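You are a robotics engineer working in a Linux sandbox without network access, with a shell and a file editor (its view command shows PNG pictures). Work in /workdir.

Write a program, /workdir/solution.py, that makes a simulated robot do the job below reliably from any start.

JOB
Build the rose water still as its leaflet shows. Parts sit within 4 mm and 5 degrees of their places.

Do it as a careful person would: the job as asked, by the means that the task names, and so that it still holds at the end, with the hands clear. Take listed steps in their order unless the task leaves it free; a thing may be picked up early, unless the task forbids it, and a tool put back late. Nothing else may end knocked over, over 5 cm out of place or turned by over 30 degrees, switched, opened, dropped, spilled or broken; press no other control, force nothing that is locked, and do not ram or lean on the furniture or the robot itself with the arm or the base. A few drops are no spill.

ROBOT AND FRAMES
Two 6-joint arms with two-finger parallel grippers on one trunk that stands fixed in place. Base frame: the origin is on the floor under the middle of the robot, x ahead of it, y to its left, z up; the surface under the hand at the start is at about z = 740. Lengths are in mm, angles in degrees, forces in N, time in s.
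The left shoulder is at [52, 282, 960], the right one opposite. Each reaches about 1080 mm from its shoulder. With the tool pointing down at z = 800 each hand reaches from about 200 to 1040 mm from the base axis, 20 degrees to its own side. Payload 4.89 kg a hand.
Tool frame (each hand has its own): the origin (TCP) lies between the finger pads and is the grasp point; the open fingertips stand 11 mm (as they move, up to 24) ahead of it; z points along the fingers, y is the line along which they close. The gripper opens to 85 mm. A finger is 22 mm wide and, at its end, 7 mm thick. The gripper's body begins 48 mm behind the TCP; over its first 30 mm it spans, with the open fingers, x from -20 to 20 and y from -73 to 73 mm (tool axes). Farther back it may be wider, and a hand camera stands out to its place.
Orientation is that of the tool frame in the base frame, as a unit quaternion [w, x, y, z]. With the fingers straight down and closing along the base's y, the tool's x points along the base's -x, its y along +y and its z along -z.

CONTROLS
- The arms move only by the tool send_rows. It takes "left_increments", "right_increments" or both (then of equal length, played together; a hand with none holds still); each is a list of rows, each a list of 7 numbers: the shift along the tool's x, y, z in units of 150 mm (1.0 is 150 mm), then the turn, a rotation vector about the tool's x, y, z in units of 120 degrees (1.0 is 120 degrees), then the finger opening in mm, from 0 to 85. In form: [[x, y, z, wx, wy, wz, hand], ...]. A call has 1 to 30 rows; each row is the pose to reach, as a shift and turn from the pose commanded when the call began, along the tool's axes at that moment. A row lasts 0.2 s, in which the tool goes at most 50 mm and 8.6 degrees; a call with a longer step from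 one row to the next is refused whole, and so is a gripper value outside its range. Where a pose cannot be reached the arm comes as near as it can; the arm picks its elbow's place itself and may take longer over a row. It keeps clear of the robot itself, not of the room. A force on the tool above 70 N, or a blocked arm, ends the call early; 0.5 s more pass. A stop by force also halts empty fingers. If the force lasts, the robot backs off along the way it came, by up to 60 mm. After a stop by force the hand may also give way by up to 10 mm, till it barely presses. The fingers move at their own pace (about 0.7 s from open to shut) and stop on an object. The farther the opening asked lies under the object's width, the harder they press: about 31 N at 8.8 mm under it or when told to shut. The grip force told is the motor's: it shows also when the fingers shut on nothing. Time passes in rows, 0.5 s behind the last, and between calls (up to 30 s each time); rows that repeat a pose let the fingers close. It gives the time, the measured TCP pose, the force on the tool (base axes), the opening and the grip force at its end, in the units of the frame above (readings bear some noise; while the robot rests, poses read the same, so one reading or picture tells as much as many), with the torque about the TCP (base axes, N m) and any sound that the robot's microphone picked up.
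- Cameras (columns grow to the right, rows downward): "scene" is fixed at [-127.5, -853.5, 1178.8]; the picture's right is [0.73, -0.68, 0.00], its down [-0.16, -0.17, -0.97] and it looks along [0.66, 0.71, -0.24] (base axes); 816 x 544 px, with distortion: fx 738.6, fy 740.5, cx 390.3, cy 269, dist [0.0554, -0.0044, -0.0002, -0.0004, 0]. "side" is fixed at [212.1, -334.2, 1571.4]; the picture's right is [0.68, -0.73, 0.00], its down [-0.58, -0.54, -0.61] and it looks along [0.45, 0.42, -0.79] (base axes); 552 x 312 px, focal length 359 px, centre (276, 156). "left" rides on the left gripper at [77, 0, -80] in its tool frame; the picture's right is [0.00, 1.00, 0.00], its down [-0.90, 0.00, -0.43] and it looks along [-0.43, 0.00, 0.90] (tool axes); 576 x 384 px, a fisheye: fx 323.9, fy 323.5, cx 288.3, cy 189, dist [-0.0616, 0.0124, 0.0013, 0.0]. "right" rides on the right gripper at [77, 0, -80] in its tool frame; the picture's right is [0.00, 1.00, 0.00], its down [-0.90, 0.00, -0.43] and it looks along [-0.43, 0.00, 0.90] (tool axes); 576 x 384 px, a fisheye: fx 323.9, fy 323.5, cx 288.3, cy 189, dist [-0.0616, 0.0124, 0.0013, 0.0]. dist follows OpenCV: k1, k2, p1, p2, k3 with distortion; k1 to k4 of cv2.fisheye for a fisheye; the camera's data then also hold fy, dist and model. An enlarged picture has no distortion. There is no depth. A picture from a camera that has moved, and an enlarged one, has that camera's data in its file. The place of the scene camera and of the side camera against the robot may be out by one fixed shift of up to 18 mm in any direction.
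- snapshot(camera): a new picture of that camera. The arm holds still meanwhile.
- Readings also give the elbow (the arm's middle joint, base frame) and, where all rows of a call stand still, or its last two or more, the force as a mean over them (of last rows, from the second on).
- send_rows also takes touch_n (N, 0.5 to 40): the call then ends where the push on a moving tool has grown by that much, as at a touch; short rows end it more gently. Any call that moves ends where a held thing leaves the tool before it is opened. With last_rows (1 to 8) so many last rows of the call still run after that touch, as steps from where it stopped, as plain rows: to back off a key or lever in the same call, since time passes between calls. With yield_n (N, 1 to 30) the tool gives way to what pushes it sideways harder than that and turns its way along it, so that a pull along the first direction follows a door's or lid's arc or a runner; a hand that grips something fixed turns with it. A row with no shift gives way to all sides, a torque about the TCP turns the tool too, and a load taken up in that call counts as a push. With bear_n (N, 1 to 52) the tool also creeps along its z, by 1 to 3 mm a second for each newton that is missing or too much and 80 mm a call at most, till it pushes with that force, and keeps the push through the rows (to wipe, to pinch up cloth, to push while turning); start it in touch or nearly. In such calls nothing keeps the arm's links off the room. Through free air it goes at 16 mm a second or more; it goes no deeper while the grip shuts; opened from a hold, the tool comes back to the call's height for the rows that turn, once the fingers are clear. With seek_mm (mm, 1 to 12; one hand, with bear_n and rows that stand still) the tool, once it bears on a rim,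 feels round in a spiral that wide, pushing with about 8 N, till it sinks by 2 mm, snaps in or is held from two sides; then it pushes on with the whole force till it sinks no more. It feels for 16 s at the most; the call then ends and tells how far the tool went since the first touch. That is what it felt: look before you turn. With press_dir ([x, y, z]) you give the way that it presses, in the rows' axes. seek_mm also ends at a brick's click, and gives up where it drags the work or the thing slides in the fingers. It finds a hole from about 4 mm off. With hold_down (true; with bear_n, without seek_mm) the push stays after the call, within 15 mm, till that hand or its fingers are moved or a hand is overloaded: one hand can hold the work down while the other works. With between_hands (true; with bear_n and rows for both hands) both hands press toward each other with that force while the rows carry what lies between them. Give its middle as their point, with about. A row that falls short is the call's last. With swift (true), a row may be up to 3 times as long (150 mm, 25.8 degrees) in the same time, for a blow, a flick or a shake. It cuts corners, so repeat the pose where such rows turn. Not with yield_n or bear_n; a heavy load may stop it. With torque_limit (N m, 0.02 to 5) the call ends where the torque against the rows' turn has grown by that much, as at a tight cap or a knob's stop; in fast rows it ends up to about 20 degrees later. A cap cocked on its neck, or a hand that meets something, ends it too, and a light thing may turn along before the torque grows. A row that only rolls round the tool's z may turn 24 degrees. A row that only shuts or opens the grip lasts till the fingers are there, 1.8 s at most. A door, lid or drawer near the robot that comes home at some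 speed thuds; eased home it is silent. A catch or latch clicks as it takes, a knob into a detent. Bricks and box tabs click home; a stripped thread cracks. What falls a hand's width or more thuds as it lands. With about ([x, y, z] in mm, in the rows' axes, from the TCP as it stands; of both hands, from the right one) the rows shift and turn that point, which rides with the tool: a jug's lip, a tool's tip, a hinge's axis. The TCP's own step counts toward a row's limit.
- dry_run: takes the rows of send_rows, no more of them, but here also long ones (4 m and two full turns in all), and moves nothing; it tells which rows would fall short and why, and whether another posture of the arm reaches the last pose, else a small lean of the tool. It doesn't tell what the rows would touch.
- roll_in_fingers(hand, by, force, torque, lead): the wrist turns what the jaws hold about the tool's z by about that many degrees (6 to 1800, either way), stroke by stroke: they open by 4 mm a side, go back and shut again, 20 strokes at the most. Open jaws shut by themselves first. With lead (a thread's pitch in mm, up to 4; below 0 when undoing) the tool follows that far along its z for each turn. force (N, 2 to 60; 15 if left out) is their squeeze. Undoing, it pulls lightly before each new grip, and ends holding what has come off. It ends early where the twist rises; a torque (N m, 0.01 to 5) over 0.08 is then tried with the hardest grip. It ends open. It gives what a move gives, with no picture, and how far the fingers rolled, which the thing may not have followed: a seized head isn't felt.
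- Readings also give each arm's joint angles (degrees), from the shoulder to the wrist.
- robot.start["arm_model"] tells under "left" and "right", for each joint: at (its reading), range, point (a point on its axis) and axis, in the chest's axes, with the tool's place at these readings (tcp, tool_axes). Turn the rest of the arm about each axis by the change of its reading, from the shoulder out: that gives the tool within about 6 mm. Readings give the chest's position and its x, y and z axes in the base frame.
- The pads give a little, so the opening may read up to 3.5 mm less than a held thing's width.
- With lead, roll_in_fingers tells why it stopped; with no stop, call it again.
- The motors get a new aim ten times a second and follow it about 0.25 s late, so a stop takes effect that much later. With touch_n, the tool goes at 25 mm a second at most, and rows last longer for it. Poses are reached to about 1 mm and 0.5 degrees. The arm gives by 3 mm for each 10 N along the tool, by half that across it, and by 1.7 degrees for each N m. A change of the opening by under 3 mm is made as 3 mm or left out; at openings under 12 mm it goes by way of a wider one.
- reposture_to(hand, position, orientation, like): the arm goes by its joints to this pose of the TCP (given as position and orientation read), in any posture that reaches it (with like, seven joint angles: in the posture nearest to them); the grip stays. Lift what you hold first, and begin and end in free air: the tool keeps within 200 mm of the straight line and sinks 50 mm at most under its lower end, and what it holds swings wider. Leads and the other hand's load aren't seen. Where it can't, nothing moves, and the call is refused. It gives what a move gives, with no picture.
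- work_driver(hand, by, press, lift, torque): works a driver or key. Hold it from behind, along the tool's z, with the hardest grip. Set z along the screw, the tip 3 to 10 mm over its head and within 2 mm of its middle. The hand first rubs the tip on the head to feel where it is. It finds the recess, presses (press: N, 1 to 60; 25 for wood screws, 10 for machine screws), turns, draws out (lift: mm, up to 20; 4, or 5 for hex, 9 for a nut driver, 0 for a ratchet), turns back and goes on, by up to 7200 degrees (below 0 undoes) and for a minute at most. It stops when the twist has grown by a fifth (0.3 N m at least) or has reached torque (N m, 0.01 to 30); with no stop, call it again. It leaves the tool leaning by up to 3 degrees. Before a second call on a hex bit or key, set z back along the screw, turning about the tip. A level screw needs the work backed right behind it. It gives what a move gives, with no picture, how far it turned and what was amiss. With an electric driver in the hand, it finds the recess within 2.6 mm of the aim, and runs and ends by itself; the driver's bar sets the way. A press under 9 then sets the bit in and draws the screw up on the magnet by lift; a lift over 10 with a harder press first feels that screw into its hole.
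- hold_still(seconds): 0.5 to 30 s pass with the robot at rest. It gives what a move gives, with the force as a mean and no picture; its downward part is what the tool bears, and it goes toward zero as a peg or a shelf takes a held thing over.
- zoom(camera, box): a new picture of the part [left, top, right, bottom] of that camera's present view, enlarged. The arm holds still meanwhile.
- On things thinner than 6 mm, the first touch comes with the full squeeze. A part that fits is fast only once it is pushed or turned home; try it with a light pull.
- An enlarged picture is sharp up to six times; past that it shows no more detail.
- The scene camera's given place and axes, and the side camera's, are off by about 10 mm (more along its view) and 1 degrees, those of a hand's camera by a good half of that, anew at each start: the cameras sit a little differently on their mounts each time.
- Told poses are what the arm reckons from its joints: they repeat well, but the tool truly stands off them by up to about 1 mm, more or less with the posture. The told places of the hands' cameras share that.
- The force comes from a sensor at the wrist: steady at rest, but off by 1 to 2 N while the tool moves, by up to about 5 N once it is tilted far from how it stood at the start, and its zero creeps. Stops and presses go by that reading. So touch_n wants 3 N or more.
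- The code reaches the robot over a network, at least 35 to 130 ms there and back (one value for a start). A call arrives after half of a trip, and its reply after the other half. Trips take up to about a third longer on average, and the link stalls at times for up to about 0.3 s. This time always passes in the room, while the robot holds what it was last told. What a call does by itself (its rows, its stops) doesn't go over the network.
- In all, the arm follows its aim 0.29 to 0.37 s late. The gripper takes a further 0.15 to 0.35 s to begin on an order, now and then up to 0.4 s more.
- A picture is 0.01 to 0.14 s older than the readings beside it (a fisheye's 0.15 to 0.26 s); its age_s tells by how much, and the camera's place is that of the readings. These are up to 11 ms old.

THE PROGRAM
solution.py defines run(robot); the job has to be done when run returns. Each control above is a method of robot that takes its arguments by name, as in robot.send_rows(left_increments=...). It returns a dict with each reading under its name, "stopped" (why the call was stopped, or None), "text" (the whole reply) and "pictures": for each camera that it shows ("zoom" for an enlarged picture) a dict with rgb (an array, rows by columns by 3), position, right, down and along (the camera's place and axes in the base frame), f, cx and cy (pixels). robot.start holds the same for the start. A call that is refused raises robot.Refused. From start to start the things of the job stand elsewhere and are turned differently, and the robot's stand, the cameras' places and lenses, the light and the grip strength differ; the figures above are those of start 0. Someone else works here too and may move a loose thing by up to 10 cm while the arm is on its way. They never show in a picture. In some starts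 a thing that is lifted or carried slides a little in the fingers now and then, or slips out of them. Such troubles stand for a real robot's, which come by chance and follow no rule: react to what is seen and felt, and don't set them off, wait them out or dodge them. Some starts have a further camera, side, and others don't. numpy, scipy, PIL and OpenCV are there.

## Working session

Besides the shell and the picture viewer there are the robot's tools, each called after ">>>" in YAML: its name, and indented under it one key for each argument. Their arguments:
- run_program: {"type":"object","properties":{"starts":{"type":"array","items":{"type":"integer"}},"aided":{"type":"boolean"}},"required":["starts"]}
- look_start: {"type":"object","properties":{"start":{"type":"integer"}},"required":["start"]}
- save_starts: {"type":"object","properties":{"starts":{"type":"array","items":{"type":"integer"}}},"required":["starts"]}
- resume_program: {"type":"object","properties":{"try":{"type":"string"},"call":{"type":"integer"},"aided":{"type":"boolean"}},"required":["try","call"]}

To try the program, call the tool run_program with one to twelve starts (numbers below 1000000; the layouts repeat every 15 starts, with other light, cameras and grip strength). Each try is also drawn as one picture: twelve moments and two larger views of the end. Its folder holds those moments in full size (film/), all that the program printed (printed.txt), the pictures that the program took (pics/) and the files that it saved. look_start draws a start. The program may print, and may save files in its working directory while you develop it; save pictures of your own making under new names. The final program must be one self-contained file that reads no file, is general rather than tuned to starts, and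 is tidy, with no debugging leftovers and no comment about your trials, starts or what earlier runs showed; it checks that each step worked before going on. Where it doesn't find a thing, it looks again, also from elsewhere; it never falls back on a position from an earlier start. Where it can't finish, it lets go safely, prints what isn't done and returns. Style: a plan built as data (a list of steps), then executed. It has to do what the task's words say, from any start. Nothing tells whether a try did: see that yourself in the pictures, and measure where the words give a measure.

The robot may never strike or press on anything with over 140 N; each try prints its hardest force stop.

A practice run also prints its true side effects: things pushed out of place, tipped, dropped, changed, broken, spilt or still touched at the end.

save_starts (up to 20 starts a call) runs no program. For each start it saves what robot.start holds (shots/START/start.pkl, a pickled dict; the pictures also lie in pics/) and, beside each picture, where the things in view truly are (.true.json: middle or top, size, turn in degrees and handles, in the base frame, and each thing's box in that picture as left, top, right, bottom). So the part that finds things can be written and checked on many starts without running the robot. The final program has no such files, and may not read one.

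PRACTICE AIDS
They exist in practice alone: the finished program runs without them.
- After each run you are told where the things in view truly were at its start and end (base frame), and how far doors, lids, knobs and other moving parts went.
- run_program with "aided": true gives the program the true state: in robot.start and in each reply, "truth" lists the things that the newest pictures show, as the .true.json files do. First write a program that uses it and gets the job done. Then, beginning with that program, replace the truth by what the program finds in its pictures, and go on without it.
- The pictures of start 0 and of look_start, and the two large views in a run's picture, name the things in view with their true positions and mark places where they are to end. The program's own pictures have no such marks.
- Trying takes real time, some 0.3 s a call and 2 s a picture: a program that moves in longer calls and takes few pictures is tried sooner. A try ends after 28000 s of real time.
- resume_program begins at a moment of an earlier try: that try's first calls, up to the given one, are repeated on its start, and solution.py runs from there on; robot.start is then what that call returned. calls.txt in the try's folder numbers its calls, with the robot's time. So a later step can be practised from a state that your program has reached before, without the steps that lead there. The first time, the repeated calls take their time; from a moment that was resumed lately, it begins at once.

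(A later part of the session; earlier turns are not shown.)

```bash
cd /workdir && grep -h SHORT runs/013*/log.txt | cut -c1-520; grep -h -A3 "lower: 1[345]" runs/013_start{15,22}/log.txt | cut -c1-330;  tail -7 runs/013_start22/log.txt | cut -c1-330
```

```text
[ 728]    SHORT right rows 18 [-2.8  1.3  1.7] [ 0.4 -0.4 -0. ] at [ 817.8 -177.5  861.4] joints [1.8, 45.7, 0.0, 70.5, 118.4, 69.5, 97.3] model [  1.8  45.3  71.  118.9  69.2  97.5] call 311 | time: 727.0 left_position: [448.9, 650.0, 1099.6] left_orientation: [0.002, -0.001, 1.0, -0.001] left_contact_force: [0.4, -0.5, 0.4] left_mean force: [0.36, -0.57, 0.25] left_moment: [0.07, 0.02, 0.01] left_width: 22.9 left_grasp_force: 0.1 left_joint angles: [-48.0, -8.0, 0.0, 103.8, 95.8, 89.8, -
[ 263]    SHORT right rows 18 [3.2 2.  0.9] [-0.2 -0.  -0.2] at [610.9 -46.1 878.3] joints [22.5, 30.8, 0.0, 90.6, 121.4, 89.8, 7.3] model [ 22.3  31.   90.1 121.2  90.    7.3] call 114 | time: 262.1 left_position: [450.5, 650.6, 1099.7] left_orientation: [0.001, 0.0, 1.0, 0.001] left_contact_force: [0.5, -0.1, 0.0] left_mean force: [0.56, 0.0, -0.05] left_moment: [0.0, 0.09, 0.02] left_width: 67.9 left_grasp_force: 0.0 left_joint angles: [-47.8, -7.7, 0.0, 103.5, 95.9, 90.0, -47.8] 
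[ 381]    SHORT left rows 22 [-0.5 -0.8  3.6] [ 0.2 -0.2  0.1] at [852.  132.6 967.1] joints [-1.3, 47.1, 0.0, 59.0, 105.3, 45.2, 88.4] model [ -1.4  47.   58.7 104.3  45.   88. ] call 173 | time: 379.6 left_position: [852.0, 132.5, 967.1] left_orientation: [-0.268, -0.653, 0.654, -0.272] left_contact_force: [0.2, 0.1, -2.1] left_mean force: [0.03, -0.19, -2.18] left_moment: [-0.04, 0.0, -0.1] left_width: 22.7 left_grasp_force: 40.5 left_joint angles: [-1.3, 47.1, 0.0, 59.0, 105.3, 45.2
[ 435]    SHORT left rows 25 [-1.5  0.7  3.6] [0.5 0.3 0.1] at [936.5 252.8 904. ] joints [1.8, 53.9, 0.0, 50.5, 119.1, 88.7, -3.4] model [  2.   53.3  51.3 119.6  89.2  -3.1] call 195 | time: 433.4 left_position: [936.5, 252.8, 904.0] left_orientation: [0.128, 0.046, 0.991, -0.01] left_contact_force: [0.3, 0.6, -1.6] left_mean force: [0.55, 0.5, -1.66] left_moment: [-0.07, 0.02, -0.06] left_width: 54.0 left_grasp_force: 38.5 left_joint angles: [1.8, 53.9, 0.0, 50.5, 119.1, 88.7, -3
[ 530]    SHORT right rows 24 [-0.6  0.1 -4.3] [ 0.5  0.1 -0.2] at [ 450.6 -649.9 1104.3] joints [-47.4, -7.8, 0.0, 103.0, 95.4, 90.4, -47.6] model [-47.7  -7.8 103.5  95.7  90.  -47.7] call 235 | time: 528.6 left_position: [450.0, 650.1, 1099.9] left_orientation: [0.001, 0.002, 1.0, -0.001] left_contact_force: [0.1, 0.2, 0.4] left_mean force: [0.17, 0.24, 0.39] left_moment: [0.02, 0.01, -0.03] left_width: 41.0 left_grasp_force: 0.0 left_joint angles: [-47.8, -7.8, 0.0, 103.5, 95.7, 89.8, -48
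[ 791]    SHORT left rows 3 [ 0.2 -0.2  0.8] [0.2 0.  0.2] at [ 896.    71.  1006.7] joints [21.9, 52.1, 0.0, 48.9, 128.6, 120.2, 44.2] model [ 22.   52.2  48.7 128.3 120.4  44.5] call 366 | time: 790.8 left_position: [896.0, 71.0, 1006.7] left_orientation: [0.331, -0.242, 0.908, 0.087] left_contact_force: [0.5, 0.1, -0.6] left_moment: [0.05, 0.03, -0.04] left_width: 21.6 left_grasp_force: 0.2 left_joint angles: [21.9, 52.1, 0.0, 48.9, 128.6, 120.2, 44.2] left_elbow: [369.0, 288.2, 1221
[ 284]    SHORT left rows 20 [-2.3  1.8  2. ] [ 0.2 -0.1  0.2] at [ 452.3  651.8 1098. ] joints [-47.8, -7.3, 0.0, 103.4, 96.0, 89.8, -48.0] model [-47.7  -7.8 103.5  95.7  90.  -47.7] call 112 | time: 282.2 left_position: [452.2, 651.9, 1097.9] left_orientation: [0.001, 0.002, 1.0, -0.002] left_contact_force: [0.8, -0.9, -0.3] left_mean force: [0.64, -0.24, -0.29] left_moment: [0.12, 0.09, 0.01] left_width: 67.9 left_grasp_force: 0.0 left_joint angles: [-47.8, -7.3, 0.0, 103.4, 96.0, 89.8, 
[ 142]    SHORT left rows 22 [258.5 290.6 -35.6] [ -0.3   0.5 -27.2] at [604.7 453.  895.3] joints [-17.5, 15.6, 0.0, 110.6, 125.9, 90.5, -5.3] model [ 13.8  46.9  65.3 112.2  90.   -1.2] call 54 | time: 142.4 left_position: [604.7, 453.0, 895.3] left_orientation: [-0.004, -0.106, 0.994, 0.003] left_contact_force: [0.6, -0.1, -0.1] left_moment: [0.01, 0.1, 0.0] left_width: 47.1 left_grasp_force: 0.1 left_joint angles: [-17.5, 15.6, 0.0, 110.6, 125.9, 90.5, -5.3] left_elbow: [171.0, 448.0, 1369
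[ 315]    SHORT left rows 17 [270.5 -38.    9.2] [0.  0.1 0.1] at [534.6 188.6 902. ] joints [11.3, 12.8, 0.0, 113.2, 125.8, 90.0, -3.7] model [  9.8  45.3  60.3 105.6  90.   -5.2] call 126 | time: 314.9 left_position: [534.6, 188.6, 902.0] left_orientation: [-0.001, 0.131, 0.991, 0.0] left_contact_force: [-0.5, -0.3, 0.4] left_moment: [0.05, -0.06, -0.01] left_width: 46.4 left_grasp_force: 0.0 left_joint angles: [11.3, 12.8, 0.0, 113.2, 125.8, 90.0, -3.7] left_elbow: [151.2, 395.0, 1374
[ 836]    SHORT right rows 20 [-0.6  0.5 -4.6] [ 0.4 -0.2  0. ] at [505.3  23.6 858.5] joints [44.0, 32.3, 0.0, 98.1, 131.2, 120.8, -90.6] model [ 43.8  32.8  97.8 130.9 121.  -90.5] call 352 | time: 834.8 left_position: [449.8, 649.7, 1101.4] left_orientation: [0.001, 0.001, 1.0, -0.001] left_contact_force: [-0.1, -0.9, 0.9] left_mean force: [-0.27, -0.92, 0.93] left_moment: [0.14, 0.01, 0.0] left_width: 22.8 left_grasp_force: 0.0 left_joint angles: [-47.8, -7.9, 0.0, 103.3, 95.5, 89.8, -
[ 236]    SHORT left rows 15 [  0.9 202.5  -0.4] [  0.    0.  -16.8] at [736.2 391.8 911.6] joints [-9.1, 30.0, 0.0, 86.5, 116.5, 89.9, 4.9] model [  8.1  33.6  80.6 114.2  89.9   5.3] call 118 | time: 236.2 left_position: [736.2, 391.8, 911.6] left_orientation: [0.0, -0.122, 0.993, -0.001] left_contact_force: [0.0, -0.2, -0.3] left_moment: [0.01, -0.01, 0.0] left_width: 47.2 left_grasp_force: 0.0 left_joint angles: [-9.1, 30.0, 0.0, 86.5, 116.5, 89.9, 4.9] left_elbow: [271.0, 447.2, 1328.1]
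[ 592]    lower: 15.1 above, force [1.2 0.8 0.1] call 243
[ 600]    press force [1.6 0.9 0.1]
[ 648]    press force [ 0.  -0.1  0.5]
[ 655]    fit045 confirm     coil   sup 0.74/0.83* n100 d[-1.3  0.4  1.7] a0.1 err [-1.   0.3  0.2]
--
[ 572]    lower: 15.5 above, force [1.  0.6 0.2] call 252
[ 582]    press force [ 0.8 -0.5  0.1]
[ 629]    press force [0.4 0.2 0.2]
[ 636]    fit045 confirm     coil   sup 0.75/0.80* n100 d[-1.2  0.3  1.6] a0.1 err [-1.  -0.   1.3]
[ 749]    press force [1.4 0.2 1.7]
[ 790]    press force [0.6 1.1 1.4]
[ 791]    STOPPED send_rows stopped in row 4 (left hand): the held thing left the tool; the commanded pose is now the measured one call 366
[ 791]    SHORT left rows 3 [ 0.2 -0.2  0.8] [0.2 0.  0.2] at [ 896.    71.  1006.7] joints [21.9, 52.1, 0.0, 48.9, 128.6, 120.2, 44.2] model [ 22.   52.2  48.7 128.3 120.4  44.5] call 366 | time: 790.8 left_position: [896.0, 71.0, 1006.7] left_orientation: [0.331, -0.242, 0.908, 0.087] left_contact_force: [0.5, 0.1, -0.6] left_
[ 796]    fit055 confirm     thermo sup 0.22/0.74* n109 d[ 0.5 -1.   2.3] a0.2 err [-0.1 -0.2 -0. ]
[ 803] >>> The still is built.
[ 803] end real 1916
```

```bash
cd /workdir && ls -la . src dev runs | head -100 && wc -l src/*.py && free -m && nproc
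```

```text
.:
total 128
drwxr-xr-x  8 agent agent  4096 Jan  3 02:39 .
drwxr-xr-x 22 root  root   4096 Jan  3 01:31 ..
drwxr-xr-x  2 agent agent  4096 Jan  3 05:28 dev
drwxr-xr-x  2 agent agent  4096 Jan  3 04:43 pics
drwxr-xr-x 41 agent agent  4096 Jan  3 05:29 runs
drwxr-xr-x 17 agent agent  4096 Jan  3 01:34 shots
-rw-r--r--  1 agent agent 86406 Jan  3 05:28 solution.py
drwxr-xr-x  2 agent agent  4096 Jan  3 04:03 src
drwxr-xr-x  3 agent agent  4096 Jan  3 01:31 start0
-rw-r--r--  1 agent agent  1552 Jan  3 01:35 tools_truth.py

dev:
total 168
drwxr-xr-x 2 agent agent  4096 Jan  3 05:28 .
drwxr-xr-x 8 agent agent  4096 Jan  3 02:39 ..
-rw-r--r-- 1 agent agent  2931 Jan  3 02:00 ba.py
-rwxr-xr-x 1 agent agent   218 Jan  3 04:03 build.sh
-rw-r--r-- 1 agent agent 15704 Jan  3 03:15 cal.pkl
-rw-r--r-- 1 agent agent  3165 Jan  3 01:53 collect1.py
-rw-r--r-- 1 agent agent  4787 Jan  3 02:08 collect2.py
-rw-r--r-- 1 agent agent  1228 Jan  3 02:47 collect3.py
-rw-r--r-- 1 agent agent  1332 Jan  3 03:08 common.py
-rw-r--r-- 1 agent agent   344 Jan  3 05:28 ed.py
-rw-r--r-- 1 agent agent  2397 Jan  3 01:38 ex1.py
-rw-r--r-- 1 agent agent  2468 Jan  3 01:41 ex2.py
-rw-r--r-- 1 agent agent  5837 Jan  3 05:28 hooks.py
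-rw-r--r-- 1 agent agent   658 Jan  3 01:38 kin0.py
-rw-r--r-- 1 agent agent   704 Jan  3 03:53 layouts.py
-rw-r--r-- 1 agent agent  2665 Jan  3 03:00 leaf.py
-rw-r--r-- 1 agent agent   753 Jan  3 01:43 mont.py
-rw-r--r-- 1 agent agent  2700 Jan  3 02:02 prof.py
-rw-r--r-- 1 agent agent  2868 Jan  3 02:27 prof2.py
-rwxr-xr-x 1 agent agent   250 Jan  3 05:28 sumr.sh
-rw-r--r-- 1 agent agent   424 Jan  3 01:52 t.py
-rw-r--r-- 1 agent agent  1092 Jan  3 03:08 t1.py
-rw-r--r-- 1 agent agent  1110 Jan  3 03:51 t10.py
-rw-r--r-- 1 agent agent  1285 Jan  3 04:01 t11.py
-rw-r--r-- 1 agent agent   807 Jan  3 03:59 t12.py
-rw-r--r-- 1 agent agent   809 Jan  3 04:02 t13.py
-rw-r--r-- 1 agent agent   281 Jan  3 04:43 t14.py
-rw-r--r-- 1 agent agent  2041 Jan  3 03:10 t2.py
-rw-r--r-- 1 agent agent  2642 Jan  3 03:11 t3.py
-rw-r--r-- 1 agent agent   916 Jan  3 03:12 t4.py
-rw-r--r-- 1 agent agent   463 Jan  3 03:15 t5.py
-rw-r--r-- 1 agent agent  1972 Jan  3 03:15 t6.py
-rw-r--r-- 1 agent agent  1888 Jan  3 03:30 t7.py
-rw-r--r-- 1 agent agent   510 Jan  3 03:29 t8.py
-rw-r--r-- 1 agent agent  1645 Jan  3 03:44 t9.py
-rw-r--r-- 1 agent agent   755 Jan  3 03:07 truth.py
-rw-r--r-- 1 agent agent   575 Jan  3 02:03 xy.pkl

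runs:
total 164
drwxr-xr-x 41 agent agent 4096 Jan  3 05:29 .
drwxr-xr-x  8 agent agent 4096 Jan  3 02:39 ..
drwxr-xr-x  4 agent agent 4096 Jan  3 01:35 002_start4
drwxr-xr-x  4 agent agent 4096 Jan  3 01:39 003_start0
drwxr-xr-x  4 agent agent 4096 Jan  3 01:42 004_start0
drwxr-xr-x  4 agent agent 4096 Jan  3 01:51 005_start1
drwxr-xr-x  4 agent agent 4096 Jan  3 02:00 006_start2
drwxr-xr-x  4 agent agent 4096 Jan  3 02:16 007_start11
drwxr-xr-x  4 agent agent 4096 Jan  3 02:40 008_start15
drwxr-xr-x  4 agent agent 4096 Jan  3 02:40 008_start16
drwxr-xr-x  4 agent agent 4096 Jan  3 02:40 008_start17
drwxr-xr-x  4 agent agent 4096 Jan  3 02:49 009_start15
drwxr-xr-x  4 agent agent 4096 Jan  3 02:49 009_start16
drwxr-xr-x  4 agent agent 4096 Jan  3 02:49 009_start21
drwxr-xr-x  4 agent agent 4096 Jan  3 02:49 009_start22
drwxr-xr-x  4 agent agent 4096 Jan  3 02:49 009_start24
drwxr-xr-x  4 agent agent 4096 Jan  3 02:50 009_start25
drwxr-xr-x  4 agent agent 4096 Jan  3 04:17 010_start0
drwxr-xr-x  4 agent agent 4096 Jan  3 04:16 010_start1
drwxr-xr-x  4 agent agent 4096 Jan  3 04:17 010_start3
drwxr-xr-x  3 agent agent 4096 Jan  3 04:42 011_start0
drwxr-xr-x  4 agent agent 4096 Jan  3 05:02 012_start0
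drwxr-xr-x  4 agent agent 4096 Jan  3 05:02 012_start11
drwxr-xr-x  4 agent agent 4096 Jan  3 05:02 012_start2
drwxr-xr-x  4 agent agent 4096 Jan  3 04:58 012_start4
drwxr-xr-x  4 agent agent 4096 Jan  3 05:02 012_start5
drwxr-xr-x  4 agent agent 4096 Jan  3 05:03 012_start6
drwxr-xr-x  4 agent agent 4096 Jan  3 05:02 012_start8
drwxr-xr-x  4 agent agent 4096 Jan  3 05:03 012_start9
drwxr-xr-x  4 agent agent 4096 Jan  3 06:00 013_start15
drwxr-xr-x  4 agent agent 4096 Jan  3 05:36 013_start16
drwxr-xr-x  4 agent agent 4096 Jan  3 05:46 013_start18
drwxr-xr-x  4 agent agent 4096 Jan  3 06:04 013_start19
drwxr-xr-x  4 agent agent 4096 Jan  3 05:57 013_start20
drwxr-xr-x  4 agent agent 4096 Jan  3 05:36 013_start21
drwxr-xr-x  4 agent agent 4096 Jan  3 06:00 013_start22
drwxr-xr-x  4 agent agent 4096 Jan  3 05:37 013_start24
drwxr-xr-x  4 agent agent 4096 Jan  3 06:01 013_start25
drwxr-xr-x  4 agent agent 4096 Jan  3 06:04 013_start27
drwxr-xr-x  4 agent agent 4096 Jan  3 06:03 013_start28
drwxr-xr-x  4 agent agent 4096 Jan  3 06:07 013_start32

src:
total 108
   15 src/a_head.py
  128 src/b_kin.py
  103 src/c_arm.py
  199 src/d_shapes.py
  154 src/e_kit.py
  226 src/f_view.py
  245 src/g_find.py
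  173 src/h_plan.py
  333 src/i_job.py
 1576 total
               total        used        free      shared  buff/cache   available
Mem:            3984         318        3704          13         171        3666
Swap:              0           0           0
2
```

```bash
cd /workdir && cat src/a_head.py src/b_kin.py src/c_arm.py
```

```text
"""Build the rose water still with two arms, guided by the hand cameras.

Lengths are in mm. Angles are in degrees unless a name says otherwise. A pose is a 4 x 4 matrix in the base frame.
"""
import copy
import functools
import itertools
from collections import Counter, namedtuple

import cv2
import numpy as np
from scipy import ndimage, optimize
from scipy.spatial import cKDTree
from scipy.spatial.transform import Rotation


# ---------------------------------------------------------------------------------------------------- poses

UP = np.array([0.0, 0.0, 1.0])


def unit(v):
    v = np.asarray(v, float)
    return v / np.maximum(np.linalg.norm(v, axis=-1, keepdims=True), 1e-9)


def turn(vector):
    """The rotation matrix (or matrices) of a rotation vector in degrees."""
    return Rotation.from_rotvec(np.asarray(vector, float), degrees=True).as_matrix()


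def turn_vector(matrix):
    return Rotation.from_matrix(matrix).as_rotvec(degrees=True)


def pose(position=(0, 0, 0), rotation=np.eye(3)):
    """A pose, or a stack of poses where the arguments are stacks."""
    position, rotation = np.asarray(position, float), np.asarray(rotation, float)
    out = np.zeros(np.broadcast_shapes(position.shape[:-1], rotation.shape[:-2]) + (4, 4))
    out[..., :3, :3], out[..., :3, 3], out[..., 3, 3] = rotation, position, 1
    return out


def spin(angle):
    """The pose (or poses) that turns about z."""
    return pose(rotation=turn(np.multiply.outer(angle, UP)))


def inverse(frame):
    back = np.swapaxes(frame[..., :3, :3], -1, -2)
    return pose(-(back @ frame[..., :3, 3:])[..., 0], back)


def carry(frame, points):
    """Points given in a frame (or in each of a stack of frames), in the frame's parent."""
    return np.asarray(points, float) @ np.swapaxes(frame[..., :3, :3], -1, -2) + frame[..., None, :3, 3]


def shifted(frame, by):
    return pose(frame[..., :3, 3] + by, frame[..., :3, :3])


def frame_from(position, z, y):
    """The pose with this z axis whose y axis is nearest to the one given."""
    z = unit(z)
    x = unit(np.cross(y, z))
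    return pose(position, np.stack(np.broadcast_arrays(x, np.cross(z, x), z), axis=-1))


def heading(frame):
    return np.degrees(np.arctan2(frame[1, 0], frame[0, 0]))


def angle_between(a, b):
    return np.degrees(np.arccos(np.clip(np.sum(unit(a) * unit(b), axis=-1), -1, 1)))


def sweep(start, end, step=12.0, step_angle=4.0, long_way=False):
    """Poses after start up to end: a straight line, a turn about the vertical and the least tilt that remains."""
    x, y, z, w = Rotation.from_matrix(end[:3, :3] @ start[:3, :3].T).as_quat()
    twist = (np.degrees(2 * np.arctan2(z, w)) + 180) % 360 - 180
    if long_way:
        twist -= np.copysign(360, twist)
    tilt = turn_vector(turn(-twist * UP) @ end[:3, :3] @ start[:3, :3].T)
    way = end[:3, 3] - start[:3, 3]
    count = int(np.ceil(max(np.linalg.norm(way) / step, np.hypot(twist, np.linalg.norm(tilt)) / step_angle, 1)))
    share = np.arange(1, count + 1)[:, None] / count
    return pose(start[:3, 3] + share * way, turn(share * twist * UP) @ turn(share * tilt) @ start[:3, :3])


# ---------------------------------------------------------------------------------------------------- the arms

class Linkage:
    """The kinematics of one arm in its elbow-up posture, measured off the robot's own arm model."""

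    JOINT_MARGIN = 4.0
    ELBOW_BEND = 12.0, 152.0
    WRIST_LEAN = 25.0, 155.0

    def __init__(self, start, hand):
        model = start["arm_model"][hand]
        point, axis = np.array(model["point"]), np.array(model["axis"])
        self.side = 1 if hand == "left" else -1
        self.root = point[0] + np.array(start["chest position"])
        self.upper = np.linalg.norm(np.cross(point[3] - point[1], axis[1]))
        self.fore = np.linalg.norm(np.cross(point[4] - point[3], axis[1]))
        self.offset = abs((point[5] - point[0]) @ axis[1])
        self.wrist = abs((point[6] - point[5]) @ axis[5])
        self.reach = abs((np.array(model["tcp"]) - point[5]) @ axis[6])
        self.limits = np.array(model["range"], float)[[0, 1, 3, 4, 5, 6]]
        self.limits[2], self.limits[4] = self.ELBOW_BEND, self.WRIST_LEAN

    def solve(self, tools):
        """For a stack of tool poses: the joint angles, the least room to a joint limit, and the joints' places."""
        x, z = tools[:, :3, 0], tools[:, :3, 2]
        centre = tools[:, :3, 3] - self.reach * z
        way = centre - self.root
        sideways = np.clip(self.offset / np.hypot(way[:, 0], way[:, 1]), -1, 1)
        swing = np.arctan2(way[:, 1], way[:, 0]) + self.side * np.arcsin(sideways)
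        ahead = np.stack([np.cos(swing), np.sin(swing), 0 * swing], axis=1)
        across = np.cross(UP, ahead)
        link = unit(np.cross(z, across))
        way = way - self.wrist * link
        far, high = np.sum(way * ahead, axis=1), way[:, 2]
        cosine = (far ** 2 + high ** 2 - self.upper ** 2 - self.fore ** 2) / (2 * self.upper * self.fore)
        bend = np.arccos(np.clip(cosine, -1, 1))
        lift = np.arctan2(far, high) - np.arctan2(self.fore * np.sin(bend), self.upper + self.fore * np.cos(bend))
        pitch = lift + bend + np.arctan2(link[:, 2], np.sum(link * ahead, axis=1))
        pitch = (pitch + np.radians(77)) % (2 * np.pi) - np.radians(77)
        lean = np.arccos(np.clip(-self.side * np.sum(z * across, axis=1), -1, 1))
        roll = self.side * np.arctan2(np.sum(np.cross(link, x) * z, axis=1), -np.sum(link * x, axis=1))
        angles = np.degrees(np.stack([-self.side * swing, lift, bend, pitch, lean, roll], axis=1))
        room = np.minimum(angles - self.limits[:, 0], self.limits[:, 1] - angles).min(axis=1) - self.JOINT_MARGIN
        elbow = self.root + self.upper * (np.sin(lift)[:, None] * ahead + np.cos(lift)[:, None] * UP)
        knuckle = centre - self.wrist * link
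        places = np.stack([elbow, knuckle + self.side * self.offset * across, knuckle, centre], axis=1)
        return angles, room, places

    def follows(self, tools):
        """Whether the arm can go through these poses one after the other."""
        angles, room, _ = self.solve(tools)
        return room.min() > 0 and (len(tools) < 2 or np.abs(np.diff(angles, axis=0)).max() < 25)


class Arm:
    """Drives one arm and keeps track of its commanded pose."""

    FAST, STEADY, SLOW = (44.0, 8.0), (28.0, 6.0), (10.0, 2.5)

    def __init__(self, robot, hand):
        self.robot, self.hand = robot, hand
        self.linkage = Linkage(robot.start, hand)
        self.reading = robot.start
        self.aim = self.tool
        self.opening = 85.0
        self.mount = np.eye(4)
        self.load = None

    @property
    def tool(self):
        w, x, y, z = self.reading[self.hand + "_orientation"]
        return pose(self.reading[self.hand + "_position"], Rotation.from_quat([x, y, z, w]).as_matrix())

    @property
    def width(self):
        return float(np.clip(self.reading[self.hand + "_width"], 0, 85))

    @property
    def force(self):
        return np.array(self.reading[self.hand + "_contact_force"], float)

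    def play(self, tools, rest, **options):
        """Plays the poses as the rows of one call and tells whether it ran to its end."""
        steps = inverse(self.aim) @ tools
        rows = np.column_stack([steps[:, :3, 3] / 150, turn_vector(steps[:, :3, :3]) / 120,
                                np.full(len(steps), self.opening)]).tolist()
        self.reading = self.robot.send_rows(**{self.hand + "_increments": rows + rows[-1:] * rest}, **options)
        self.aim = self.tool if self.reading["stopped"] else tools[-1]
        return not self.reading["stopped"]

    def send(self, tools):
        """Plays the poses in free air and tells whether the hand got to the last of them."""
        if self.play(tools, 2) and not self.is_at(tools[-1], 1.2, 0.7):
            self.rest()
        return not self.reading["stopped"] and self.is_at(tools[-1], 3.5, 1.5)

    def rest(self):
        self.reading = self.robot.hold_still(seconds=0.6)
        self.aim = self.tool

    def is_at(self, tool, distance, angle):
        error = inverse(tool) @ self.tool
        return np.linalg.norm(error[:3, 3]) < distance and np.linalg.norm(turn_vector(error[:3, :3])) < angle

    def follow(self, tools, pace):
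        """Goes along closely spaced poses, starting and ending gently."""
        tools = np.concatenate([self.aim[None], tools])
        steps = inverse(tools[:-1]) @ tools[1:]
        cost = np.maximum(np.linalg.norm(steps[:, :3, 3], axis=1) / pace[0],
                          np.linalg.norm(turn_vector(steps[:, :3, :3]), axis=1) / pace[1])
        done = np.concatenate([[0], np.cumsum(cost + 1e-6)])
        calls = int(np.ceil(done[-1] / 22))
        for call in range(calls):
            speeds = next(s for s in map(self.ramp, itertools.count(1)) if s.sum() >= done[-1] / calls)
            at = np.interp((call + np.cumsum(speeds) / speeds.sum()) * done[-1] / calls, done, np.arange(len(done)))
            index = np.minimum(at.astype(int), len(steps) - 1)
            share = (at - index)[:, None]
            part = pose(share * steps[index, :3, 3], turn(share * turn_vector(steps[index, :3, :3])))
            if not self.send(tools[index] @ part):
                return False
        return True

    @staticmethod
    def ramp(count):
        rows = np.arange(count)
        return np.minimum(0.3 * (1 + np.minimum(rows, rows[::-1])), 1)

    def glide(self, tool, pace=STEADY):
        return self.follow(sweep(self.aim, tool), pace)

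    def feel(self, tool, step=4.0, force=4.0):
        """Goes straight to a pose but stops at a touch; tells whether it got there."""
        tools = sweep(self.aim, tool, step, 2.0)
        return all(self.play(tools[i:i + 28], 1, touch_n=force) for i in range(0, len(tools), 28))

    def press(self, height, force):
        """Pushes straight down, ever harder, till the TCP is at a height or the force is reached, and lets off."""
        idle = self.force
        while self.tool[2, 3] > height and (self.force - idle)[2] < force and self.tool[2, 3] - self.aim[2, 3] < force:
            give = np.clip(0.12 * (self.force - idle), -1, 1)
            if not self.play(shifted(self.aim, (give[0], give[1], -2.0))[None], 1):
                break
        self.let_off()

    def let_off(self):
        """Takes the aim back to where the hand stands."""
        lead = self.tool[:3, 3] - self.aim[:3, 3]
        if np.linalg.norm(lead) > 1:
            self.play(sweep(self.aim, shifted(self.aim, lead), 6.0), 1)

    def set_opening(self, opening):
        opening = float(np.clip(opening, 0, 85))
        if opening != self.opening:
            self.opening = opening
            self.play(self.aim[None], 3)
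```

```bash
cd /workdir && cat src/d_shapes.py src/e_kit.py
```

```text
# ---------------------------------------------------------------------------------------------------- solids

MATERIALS = ["copper", "brass", "wood", "pink", "teal", "dark", "steel", "glass", "paper"]
SOFT = "soft"


def spaced(length, spacing):
    """Evenly spaced shares of a length, each in the middle of its stretch."""
    count = max(int(np.ceil(length / spacing)), 1)
    return (np.arange(count) + 0.5) / count


def around(radius, spacing, least=8):
    angles = 2 * np.pi * spaced(max(2 * np.pi * radius, least * spacing), spacing)
    return np.stack([np.cos(angles), np.sin(angles), 0 * angles], axis=1)


class Lathe:
    """A body of revolution. Its profile (r, z) runs counter-clockwise. A corner marked SOFT shows only as a contour."""

    def __init__(self, material, profile, frame=np.eye(4)):
        self.material, self.frame = material, frame
        self.corners = np.array([corner[:2] for corner in profile], float)
        self.sides = np.diff(self.corners, axis=0)
        self.normals = unit(self.sides[:, ::-1] * [1, -1])
        rings, sharp = [np.zeros((4, 0, 3))], []
        for i, (radius, height) in enumerate(self.corners[1:-1]):
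            out = around(radius, 3.0, 16)
            rings.append([out * radius + height * UP, np.cross(UP, out)] +
                         [out * normal[0] + normal[1] * UP for normal in self.normals[i:i + 2]])
            sharp += [len(profile[i + 1]) == 2] * len(out)
        self.rings, self.sharp = np.concatenate(rings, axis=1), np.array(sharp, bool)

    def edges(self, eye):
        """Points, tangents and normals of the creases and of the contour seen from the eye."""
        points, tangents, below, above = self.rings
        grazed = np.sum(below * (eye - points), axis=1) * np.sum(above * (eye - points), axis=1) < 0
        found = [np.array([points, tangents, unit(below + above)])[:, self.sharp | grazed]]
        for corner, side, normal in zip(self.corners, self.sides, self.normals):
            cosine = (normal @ corner - normal[1] * eye[2]) / (normal[0] * np.hypot(*eye[:2]) + 1e-9)
            if abs(cosine) < 1 and normal[0] > 0:
                for angle in np.arctan2(eye[1], eye[0]) + np.arccos(cosine) * np.array([-1, 1]):
                    plane = np.array([[np.cos(angle), np.sin(angle), 0], UP])
                    points = (corner + spaced(np.linalg.norm(side), 3.0)[:, None] * side) @ plane
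                    found.append(np.broadcast_arrays(points, unit(side) @ plane, normal @ plane))
        return np.concatenate(found, axis=1)

    def skin(self, spacing):
        """Points and normals all over the surface."""
        rings = []
        for corner, side, normal in zip(self.corners, self.sides, self.normals):
            for radius, height in corner + spaced(np.linalg.norm(side), spacing)[:, None] * side:
                out = around(radius, spacing, 4)
                rings.append([out * radius + height * UP, out * normal[0] + normal[1] * UP])
        return np.concatenate(rings, axis=1)

    def hides(self, points, eye):
        """Which points have this body between them and the eye."""
        ray = (eye - points)[:, None]
        rise = np.where(np.abs(ray[..., 2]) < 1e-3, 1e-3, ray[..., 2])
        first, rate = (self.corners[:-1, 1] - points[:, 2:]) / rise, self.sides[:, 1] / rise
        at, way = points[:, None, :2] + first[..., None] * ray[..., :2], rate[..., None] * ray[..., :2]
        a = np.sum(way * way, axis=2) - self.sides[:, 0] ** 2 + 1e-9
        b = np.sum(at * way, axis=2) - self.corners[:-1, 0] * self.sides[:, 0]
        square = b * b - a * (np.sum(at * at, axis=2) - self.corners[:-1, 0] ** 2)
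        share = (np.multiply.outer([-1, 1], np.sqrt(np.maximum(square, 0))) - b) / a
        far = first + share * rate
        return np.any((square > 0) & (share >= 0) & (share <= 1) & (far > 0) & (far < 1), axis=(0, 2))


class Slab:
    """A box from one corner to the opposite one. Its edges stop short of rounded corners."""

    def __init__(self, material, low, high, frame=np.eye(4), rounding=0.0, edged=True):
        self.material = material
        self.frame, self.half = frame @ pose(np.add(low, high) / 2), np.abs(np.subtract(high, low)) / 2
        lines = [np.zeros((3, 0, 3))]
        for axis, signs in itertools.product(range(3), itertools.product((-1, 1), repeat=2)):
            length, out = 2 * (self.half[axis] - rounding), np.insert(signs, axis, 0)
            if edged and length > 0:
                along = np.eye(3)[axis]
                points = out * self.half + (spaced(length, 3 + length / 60)[:, None] - 0.5) * length * along
                lines.append(np.broadcast_arrays(points, along, unit(out)))
        self.creases = np.concatenate(lines, axis=1)

    def edges(self, eye):
        return self.creases

    def lattice(self, half, spacing):
        rows = [np.linspace(-size, size, int(np.ceil(2 * size / spacing)) + 1) for size in half]
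        return np.stack(np.meshgrid(*rows), axis=-1).reshape(-1, 3)

    def skin(self, spacing):
        faces = []
        for normal in np.vstack([np.eye(3), -np.eye(3)]):
            points = self.lattice(np.maximum(self.half - 1, 0) * (1 - np.abs(normal)), spacing) + normal * self.half
            faces.append(np.broadcast_arrays(points, normal))
        return np.concatenate(faces, axis=1)

    def balls(self):
        """Rows of centre and radius of balls that fill the box."""
        radius = self.half.min()
        centres = carry(self.frame, self.lattice(self.half - radius, max(1.2 * radius, 6.0)))
        return np.column_stack([centres, np.full(len(centres), radius)])

    def hides(self, points, eye):
        ray = eye - points + 1e-9
        near, far = (-self.half - points) / ray, (self.half - points) / ray
        return np.maximum(np.minimum(near, far).max(axis=1), 0) < np.minimum(np.maximum(near, far).min(axis=1), 1)


def pipe(material, radius, path):
    """Cylinders along a path of points (x, z)."""
    path = np.insert(np.array(path, float), 1, 0, axis=1)
    return [Lathe(material, [(radius, 0), (radius, np.linalg.norm(end - start))],
                  frame_from(start, end - start, [0, 1, 0])) for start, end in zip(path, path[1:])]


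def hoop(material, radius, height, frame=np.eye(4)):
    """A circle that shows on a surface, such as the rim of a hole."""
    return Lathe(material, [(radius, height - 0.05), (radius, height), (radius - 0.05, height)], frame)


class Shape:
    """Solids that move as one."""

    def __init__(self, solids, spacing=3.0):
        self.solids = solids
        self.points, self.normals, self.materials = self.skin(spacing)
        low, high = self.points.min(axis=0), self.points.max(axis=0)
        self.middle = (low + high) / 2
        self.radius = np.linalg.norm(self.points - self.middle, axis=1).max() + 2
        self.hulls = [carry(solid.frame, solid.skin(12.0)[0]) for solid in solids]

    @staticmethod
    def gather(solids, parts):
        return [np.concatenate([carry(solid.frame, part[i]) if i == 0 else part[i] @ solid.frame[:3, :3].T
                                for solid, part in zip(solids, parts)]) for i in range(len(parts[0]))]

    def skin(self, spacing):
        parts = [solid.skin(spacing) for solid in self.solids]
        materials = [np.full(part.shape[1], MATERIALS.index(solid.material)) for solid, part in zip(self.solids, parts)]
        return self.gather(self.solids, parts) + [np.concatenate(materials)]

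    def edges(self, eye):
        return self.gather(self.solids, [solid.edges(carry(inverse(solid.frame), [eye])[0]) for solid in self.solids])

    def hides(self, points, eye):
        ray = unit(eye - points)
        miss = self.middle - points
        miss = miss - np.maximum(np.sum(miss * ray, axis=1), 0)[:, None] * ray
        hidden, open_ = np.zeros(len(points), bool), np.flatnonzero(np.linalg.norm(miss, axis=1) < self.radius)
        for solid in self.solids:
            if len(open_) and solid.material != "glass":
                back = inverse(solid.frame)
                hit = solid.hides(carry(back, points[open_]), carry(back, [eye])[0])
                hidden[open_[hit]], open_ = True, open_[~hit]
        return hidden


# ---------------------------------------------------------------------------------------------------- the hand

def fingertip(opening):
    """How far the fingertips stand ahead of the TCP."""
    return np.sqrt(57.5 ** 2 - (opening / 2 - 5.7) ** 2) - 33


def link(start, end, half_width, radius, frame):
    """A bar of the finger mechanism between two points (y, z)."""
    start, end = np.array([0, *start]), np.array([0, *end])
    return Slab("dark", (-radius, -half_width, -radius), (radius, half_width, np.linalg.norm(end - start) + radius),
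                frame @ frame_from(start, end - start, [1, 0, 0]), edged=False)


@functools.lru_cache(maxsize=64)
def gripper(opening):
    """The fingers and the palm in the tool frame. Only the pads show edges."""
    gap, tip = opening / 2, fingertip(opening)
    crank = np.array([55, -63.5]) + np.array([7, -23.5]) * opening / 85
    solids = [Slab("dark", (-30, -38, -95), (30, 38, -64), edged=False)]
    for side in spin(0), spin(180):
        solids += [Slab("dark", (-11, gap, tip - 37.5), (11, gap + 7, tip), side, rounding=5.0),
                   Slab("dark", (-8, gap + 1, tip - 42), (8, gap + 13.5, tip - 6), side, edged=False),
                   link((gap + 7.5, tip - 44.5), (gap + 25.5, tip - 51), 14, 6.5, side),
                   link((13.2, -77.5), (gap + 7.5, tip - 44.5), 19.5, 6.0, side),
                   link((gap + 25.5, tip - 51), crank, 14, 6.5, side),
                   link((31, -93), crank, 14, 7.0, side)]
    return Shape(solids, spacing=20.0)


WRIST_BALLS = [(0, 0, -105, 44), (0, 0, -135, 44), (0, 0, -165, 44), (0, 0, -200, 48), (0, 0, -242, 55),
               (0, 0, -275, 50), (81, 0, -89, 25), (58, 0, -105, 18)]


@functools.lru_cache(maxsize=64)
def hand_balls(opening):
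    return np.vstack([solid.balls() for solid in gripper(opening).solids] + [WRIST_BALLS])


# ---------------------------------------------------------------------------------------------------- the kit

BURNER, RING = pose((-62, 0, 0)), pose((68, 0, 0))
RISER, OUTLET = pose((-65, 0, 0)), pose((65, 0, 0))


def socket(height):
    """The profile of a neck that takes an end of the swan neck."""
    return [(11.4, height), (9.1, height), (7.3, height - 2), (7.3, height - 15, SOFT), (0, height - 15)]


def mouth(height):
    """The profile of the wide mouth of the boiler and of the column."""
    return [(28.4, height), (27.5, height, SOFT), (25.8, height - 2)]


def foot(radius, height=0):
    return [(radius - 1, height, SOFT), (radius, height + 1, SOFT)]


def leaflet_solids():
    face = pose((0, -97, 0), turn([60.3, 0, 0]))
    lines = [((u - 1.2, 13, 0), (u + 1.2, 274, 0.1)) for u in range(-200, 201, 100)]
    lines += [((-200, v - 1.2, 0), (200, v + 1.2, 0.1)) for v in (13, 100, 187, 274)]
    return [Slab("paper", (-210, 4, -3), (210, 305, 0), face),
            Slab("paper", (-210, 0, -3), (210, 270, 0), pose((0, 96, 0), turn([99.5, 0, 0])), edged=False),
            Slab("paper", (107, 29, 0), (195, 76, 0.1), face, rounding=2.0),
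            *[Slab("paper", low, high, face, rounding=2.0) for low, high in lines]]


SHAPES = {
    "base": Shape([
        Slab("teal", (-125, -65, 2), (125, 65, 14), rounding=3.0),
        Lathe("dark", [(52, 14), (52, 36), (46.3, 36), (43.4, 33), (43.4, 28.3), (0, 28.3)], BURNER),
        Lathe("brass", [(26, 14), (25.2, 14), (25.3, 20), (22.4, 20), (20.6, 18), (20.6, 14), (20, 14)], RING),
        *[Lathe("brass", [(6.5, 14), (6.5, 100), (4, 100, SOFT), (4, 114, SOFT), (2.5, 116), (0, 116)], pose((68, y, 0)))
          for y in (-48, 48)]]),
    "boiler": Shape([Lathe("copper", [(0, 0), (41.5, 0, SOFT), (42.8, 1.5, SOFT), (42.8, 35.8), (28.4, 50), *mouth(65),
                                      (25.8, 50, SOFT), (40, 36, SOFT), (40, 3, SOFT), (0, 3)])]),
    "column": Shape([Lathe("copper", [(19.5, 0), *foot(25.2), (25.2, 8, SOFT), (28.4, 8), *mouth(48), (25.8, 14),
                                      (19.5, 14), (19.5, 0)])]),
    "dome": Shape([Lathe("copper", [(0, 0), *foot(25.2), (25.2, 8, SOFT), (28.4, 8, SOFT), (29.1, 17, SOFT),
                                    (28.3, 26, SOFT), (24.5, 31.5, SOFT), (19, 38, SOFT), (11.4, 43), *socket(58)])]),
    "basket": Shape([Lathe("steel", [(0, 0), *foot(24.6), (24.6, 24), (22.8, 24), (22.8, 16)]),
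                     Lathe("pink", [(22.8, 16), (0, 16)]),
                     Lathe("steel", [(2.4, 16), (2.4, 37, SOFT), (7, 37, SOFT), (7, 49, SOFT), (6, 50), (0, 50)])]),
    "flask": Shape([Lathe("glass", [(0, 0), (20, 0, SOFT), (20, 12.5), (20, 28.3), (19.9, 36), (18.1, 36),
                                    (10.5, 45, SOFT), (10.4, 55), (8, 55), (8, 45)])]),
    "funnel": Shape([Lathe("pink", [(4.3, 0), *foot(7.1), (7.1, 12, SOFT), (11, 12, SOFT), (11.2, 14, SOFT), (17, 22),
                                    (17, 30), (14.8, 30), (14.8, 22), (4.3, 13.5, SOFT), (4.3, 0)])]),
    "shelf": Shape([Slab("dark", (-27, -60, 0), (27, 60, 8), rounding=8.0), hoop("dark", 18.6, 8),
                    *[hoop("dark", 4.6, 8, pose((0, y, 0))) for y in (-48, 48)]]),
    "cup": Shape([Lathe("brass", [(0, 0), *foot(18), (18, 6, SOFT), *foot(28.4, 6), (28.4, 56), (25.7, 56),
                                  (25.7, 10, SOFT), (0, 10)])]),
    "coil": Shape([Lathe("copper", [(0, 0), (3.5, 0, SOFT), (3.5, 20, SOFT), (13, 20, SOFT), (13, 23)]),
                   Lathe("copper", [(19.5, 27), (19.5, 60)]), Lathe("copper", [(19, 61), (14, 61)]),
                   Lathe("copper", [(0, 67), (11.4, 67), *socket(84)])]),
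    "neck": Shape([
        Lathe("copper", [(0, -11), (6.8, -11, SOFT), (6.8, 0)], RISER),
        Lathe("brass", [(6.8, 0), (10.4, 0), (10.4, 5), (9, 5)], RISER),
        Lathe("copper", [(9, 5), (9, 35), (5, 35), (3, 33), (3, 10, SOFT), (0, 10)], RISER),
        Lathe("copper", [(0, -19), (6.8, -19, SOFT), (6.8, -8)], OUTLET),
        Lathe("brass", [(6.8, -8), (10.4, -8), (10.4, -3), (5.5, -3)], OUTLET),
        *pipe("copper", 5.6, [(-56, 19.7), (-1.5, 28.3), (62, 22), (65, 17), (65, -3)])]),
    "thermometer": Shape([Lathe("steel", [(0, 0), (1, 0, SOFT), (2.5, 2, SOFT), (2.5, 36, SOFT), (6, 36), (6, 40, SOFT),
                                          (15, 40, SOFT), (16, 41), (16, 51), (15, 52, SOFT), (14, 52), (0, 52)])], 2.0),
    "neck block": Shape([Slab("wood", (-100, -22, 0), (100, 22, 42), rounding=2.0),
                         Lathe("wood", [(15, 42), (15, 50), (0, 50)], pose((-80, 0, 0)))]),
    "coil block": Shape([Slab("wood", (-55, -22, 0), (55, 22, 42), rounding=2.0)]),
    "shelf rest": Shape([Slab("wood", (-22, -50, 0), (22, 50, 12), edged=False)]),
    "leaflet": Shape(leaflet_solids(), 8.0),
}

ROUND = spin(np.arange(0, 360, 15))
SYMMETRY = {name: ROUND for name in ("boiler", "column", "dome", "basket", "flask", "funnel", "cup", "coil", "thermometer")}
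SYMMETRY.update({"shelf": spin(np.array([0, 180])), "neck": spin(np.array([0]))})

Rest = namedtuple("Rest", "frame yaws")


def resting(name, tilt=0, step=360, span=(0, 360), lift=0):
    """A way for a thing to rest on the table, tilted about its x axis, and the turns in which to look for it."""
    tilted = pose(rotation=turn([tilt, 0, 0]))
    lowest = carry(tilted, SHAPES[name].points)[:, 2].min() if tilt else 0
    return Rest(shifted(tilted, (lift - lowest) * UP), np.arange(*span, step))


# How the things are laid out, and how else a part may come to lie.
LAID_OUT = {name: resting(name) for name in ("boiler", "column", "dome", "basket", "flask", "funnel", "cup")}
LAID_OUT.update({
    "base": resting("base", step=10),
    "leaflet": resting("leaflet", step=5, span=(-135, -44)),
    "neck": resting("neck", step=10, lift=50),
    "coil": resting("coil", lift=22),
    "shelf": resting("shelf", step=10, span=(0, 180), lift=12),
    "thermometer": resting("thermometer", 71, step=20)})
FALLEN = {name: [resting(name, tilt, step=20) for tilt in tilts] for name, tilts in {
    "boiler": [90], "column": [90], "dome": [90, 116], "basket": [90], "flask": [90], "funnel": [66], "cup": [90],
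    "coil": [90], "neck": [90, -90]}.items()}
FALLEN["shelf"] = [resting("shelf", step=10, span=(0, 180))]

# What some parts are laid out on: the part, where it sits on its stand, and how the stand may be turned under it.
STANDS = {"neck block": ("neck", (-15, 0, 50), [0]), "shelf rest": ("shelf", (0, 0, 12), [0]),
          "coil block": ("coil", (-28, 0, 22), range(0, 360, 15))}

Grip = namedtuple("Grip", "tool width cost")
LEANS = 0, 15, -15, 30, -30, 45, -45, 60, -60
PAD_DEPTH = 7.0


def grips(width, low, leans=LEANS, site=np.eye(4), cost=0.0):
    """Grips across the z axis of a site on a part, leaning about the closing line, with the pads' ends at a height."""
    found = []
    for lean in leans:
        rise = low + 5 + (PAD_DEPTH - 5) * np.cos(np.radians(lean)) + 6 * abs(np.sin(np.radians(lean)))
        tool = site @ pose(rise * UP, turn([0, 180 - lean, 0])) @ pose((PAD_DEPTH - fingertip(width)) * UP)
        found.append(Grip(tool, width, cost + abs(lean) / 100))
    return found


GRIPS = {
    "boiler": grips(56.8, 51.5),
    "column": grips(56.8, 26),
    "dome": grips(22.8, 44.5),
    "basket": grips(14.0, 37.5),
    "flask": grips(20.8, 45.5),
    "funnel": grips(34.0, 17),
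    "shelf": grips(54.0, -4, site=spin(90)) + grips(54.0, 2.5, site=spin(90), cost=1.0),
    "cup": grips(56.8, 32),
    "coil": grips(22.8, 68.5),
    "neck": [grip for roll in (0, 15, -15, 30, -30, 45, -45) for about in (0, 180) for grip in
             grips(11.4, -10, (0, 15, -15, 30, -30), pose((-5, 0, 27.5), turn([roll, 0, 0])) @ spin(about), abs(roll) / 60)],
    "thermometer": grips(32.0, 36, (40, 50, 60, 70)) + grips(32.0, 36, (-40, -55, -70), cost=2.0),
}

# The leaflet's steps. The part goes so deep into its seats; then, in each joint, a point of the part lies on a point
# of a thing that is already in place.
Joint = namedtuple("Joint", "point seat seat_point")
Step = namedtuple("Step", "part depth joints")
PLAN = [
    Step("boiler", 8, [Joint((0, 0, 0), "base", (-62, 0, 28))]),
    Step("flask", 6, [Joint((0, 0, 0), "base", (68, 0, 14))]),
    Step("column", 8, [Joint((0, 0, 8), "boiler", (0, 0, 65))]),
    Step("funnel", 12, [Joint((0, 0, 12), "flask", (0, 0, 55))]),
    Step("basket", 37, [Joint((0, 0, 0), "column", (0, 0, 11))]),
    Step("dome", 8, [Joint((0, 0, 8), "column", (0, 0, 48))]),
    Step("shelf", 16, [Joint((0, -48, 0), "base", (68, -48, 100)), Joint((0, 48, 0), "base", (68, 48, 100))]),
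    Step("cup", 6, [Joint((0, 0, 6.7), "shelf", (0, 0, 8))]),
    Step("coil", 20, [Joint((0, 0, 20.3), "cup", (0, 0, 10))]),
    Step("neck", 11, [Joint((-65, 0, 0), "dome", (0, 0, 58)), Joint((65, 0, -8), "coil", (0, 0, 84))]),
    Step("thermometer", 36, [Joint((0, 0, 36), "neck", (-65, 0, 35))]),
]
```

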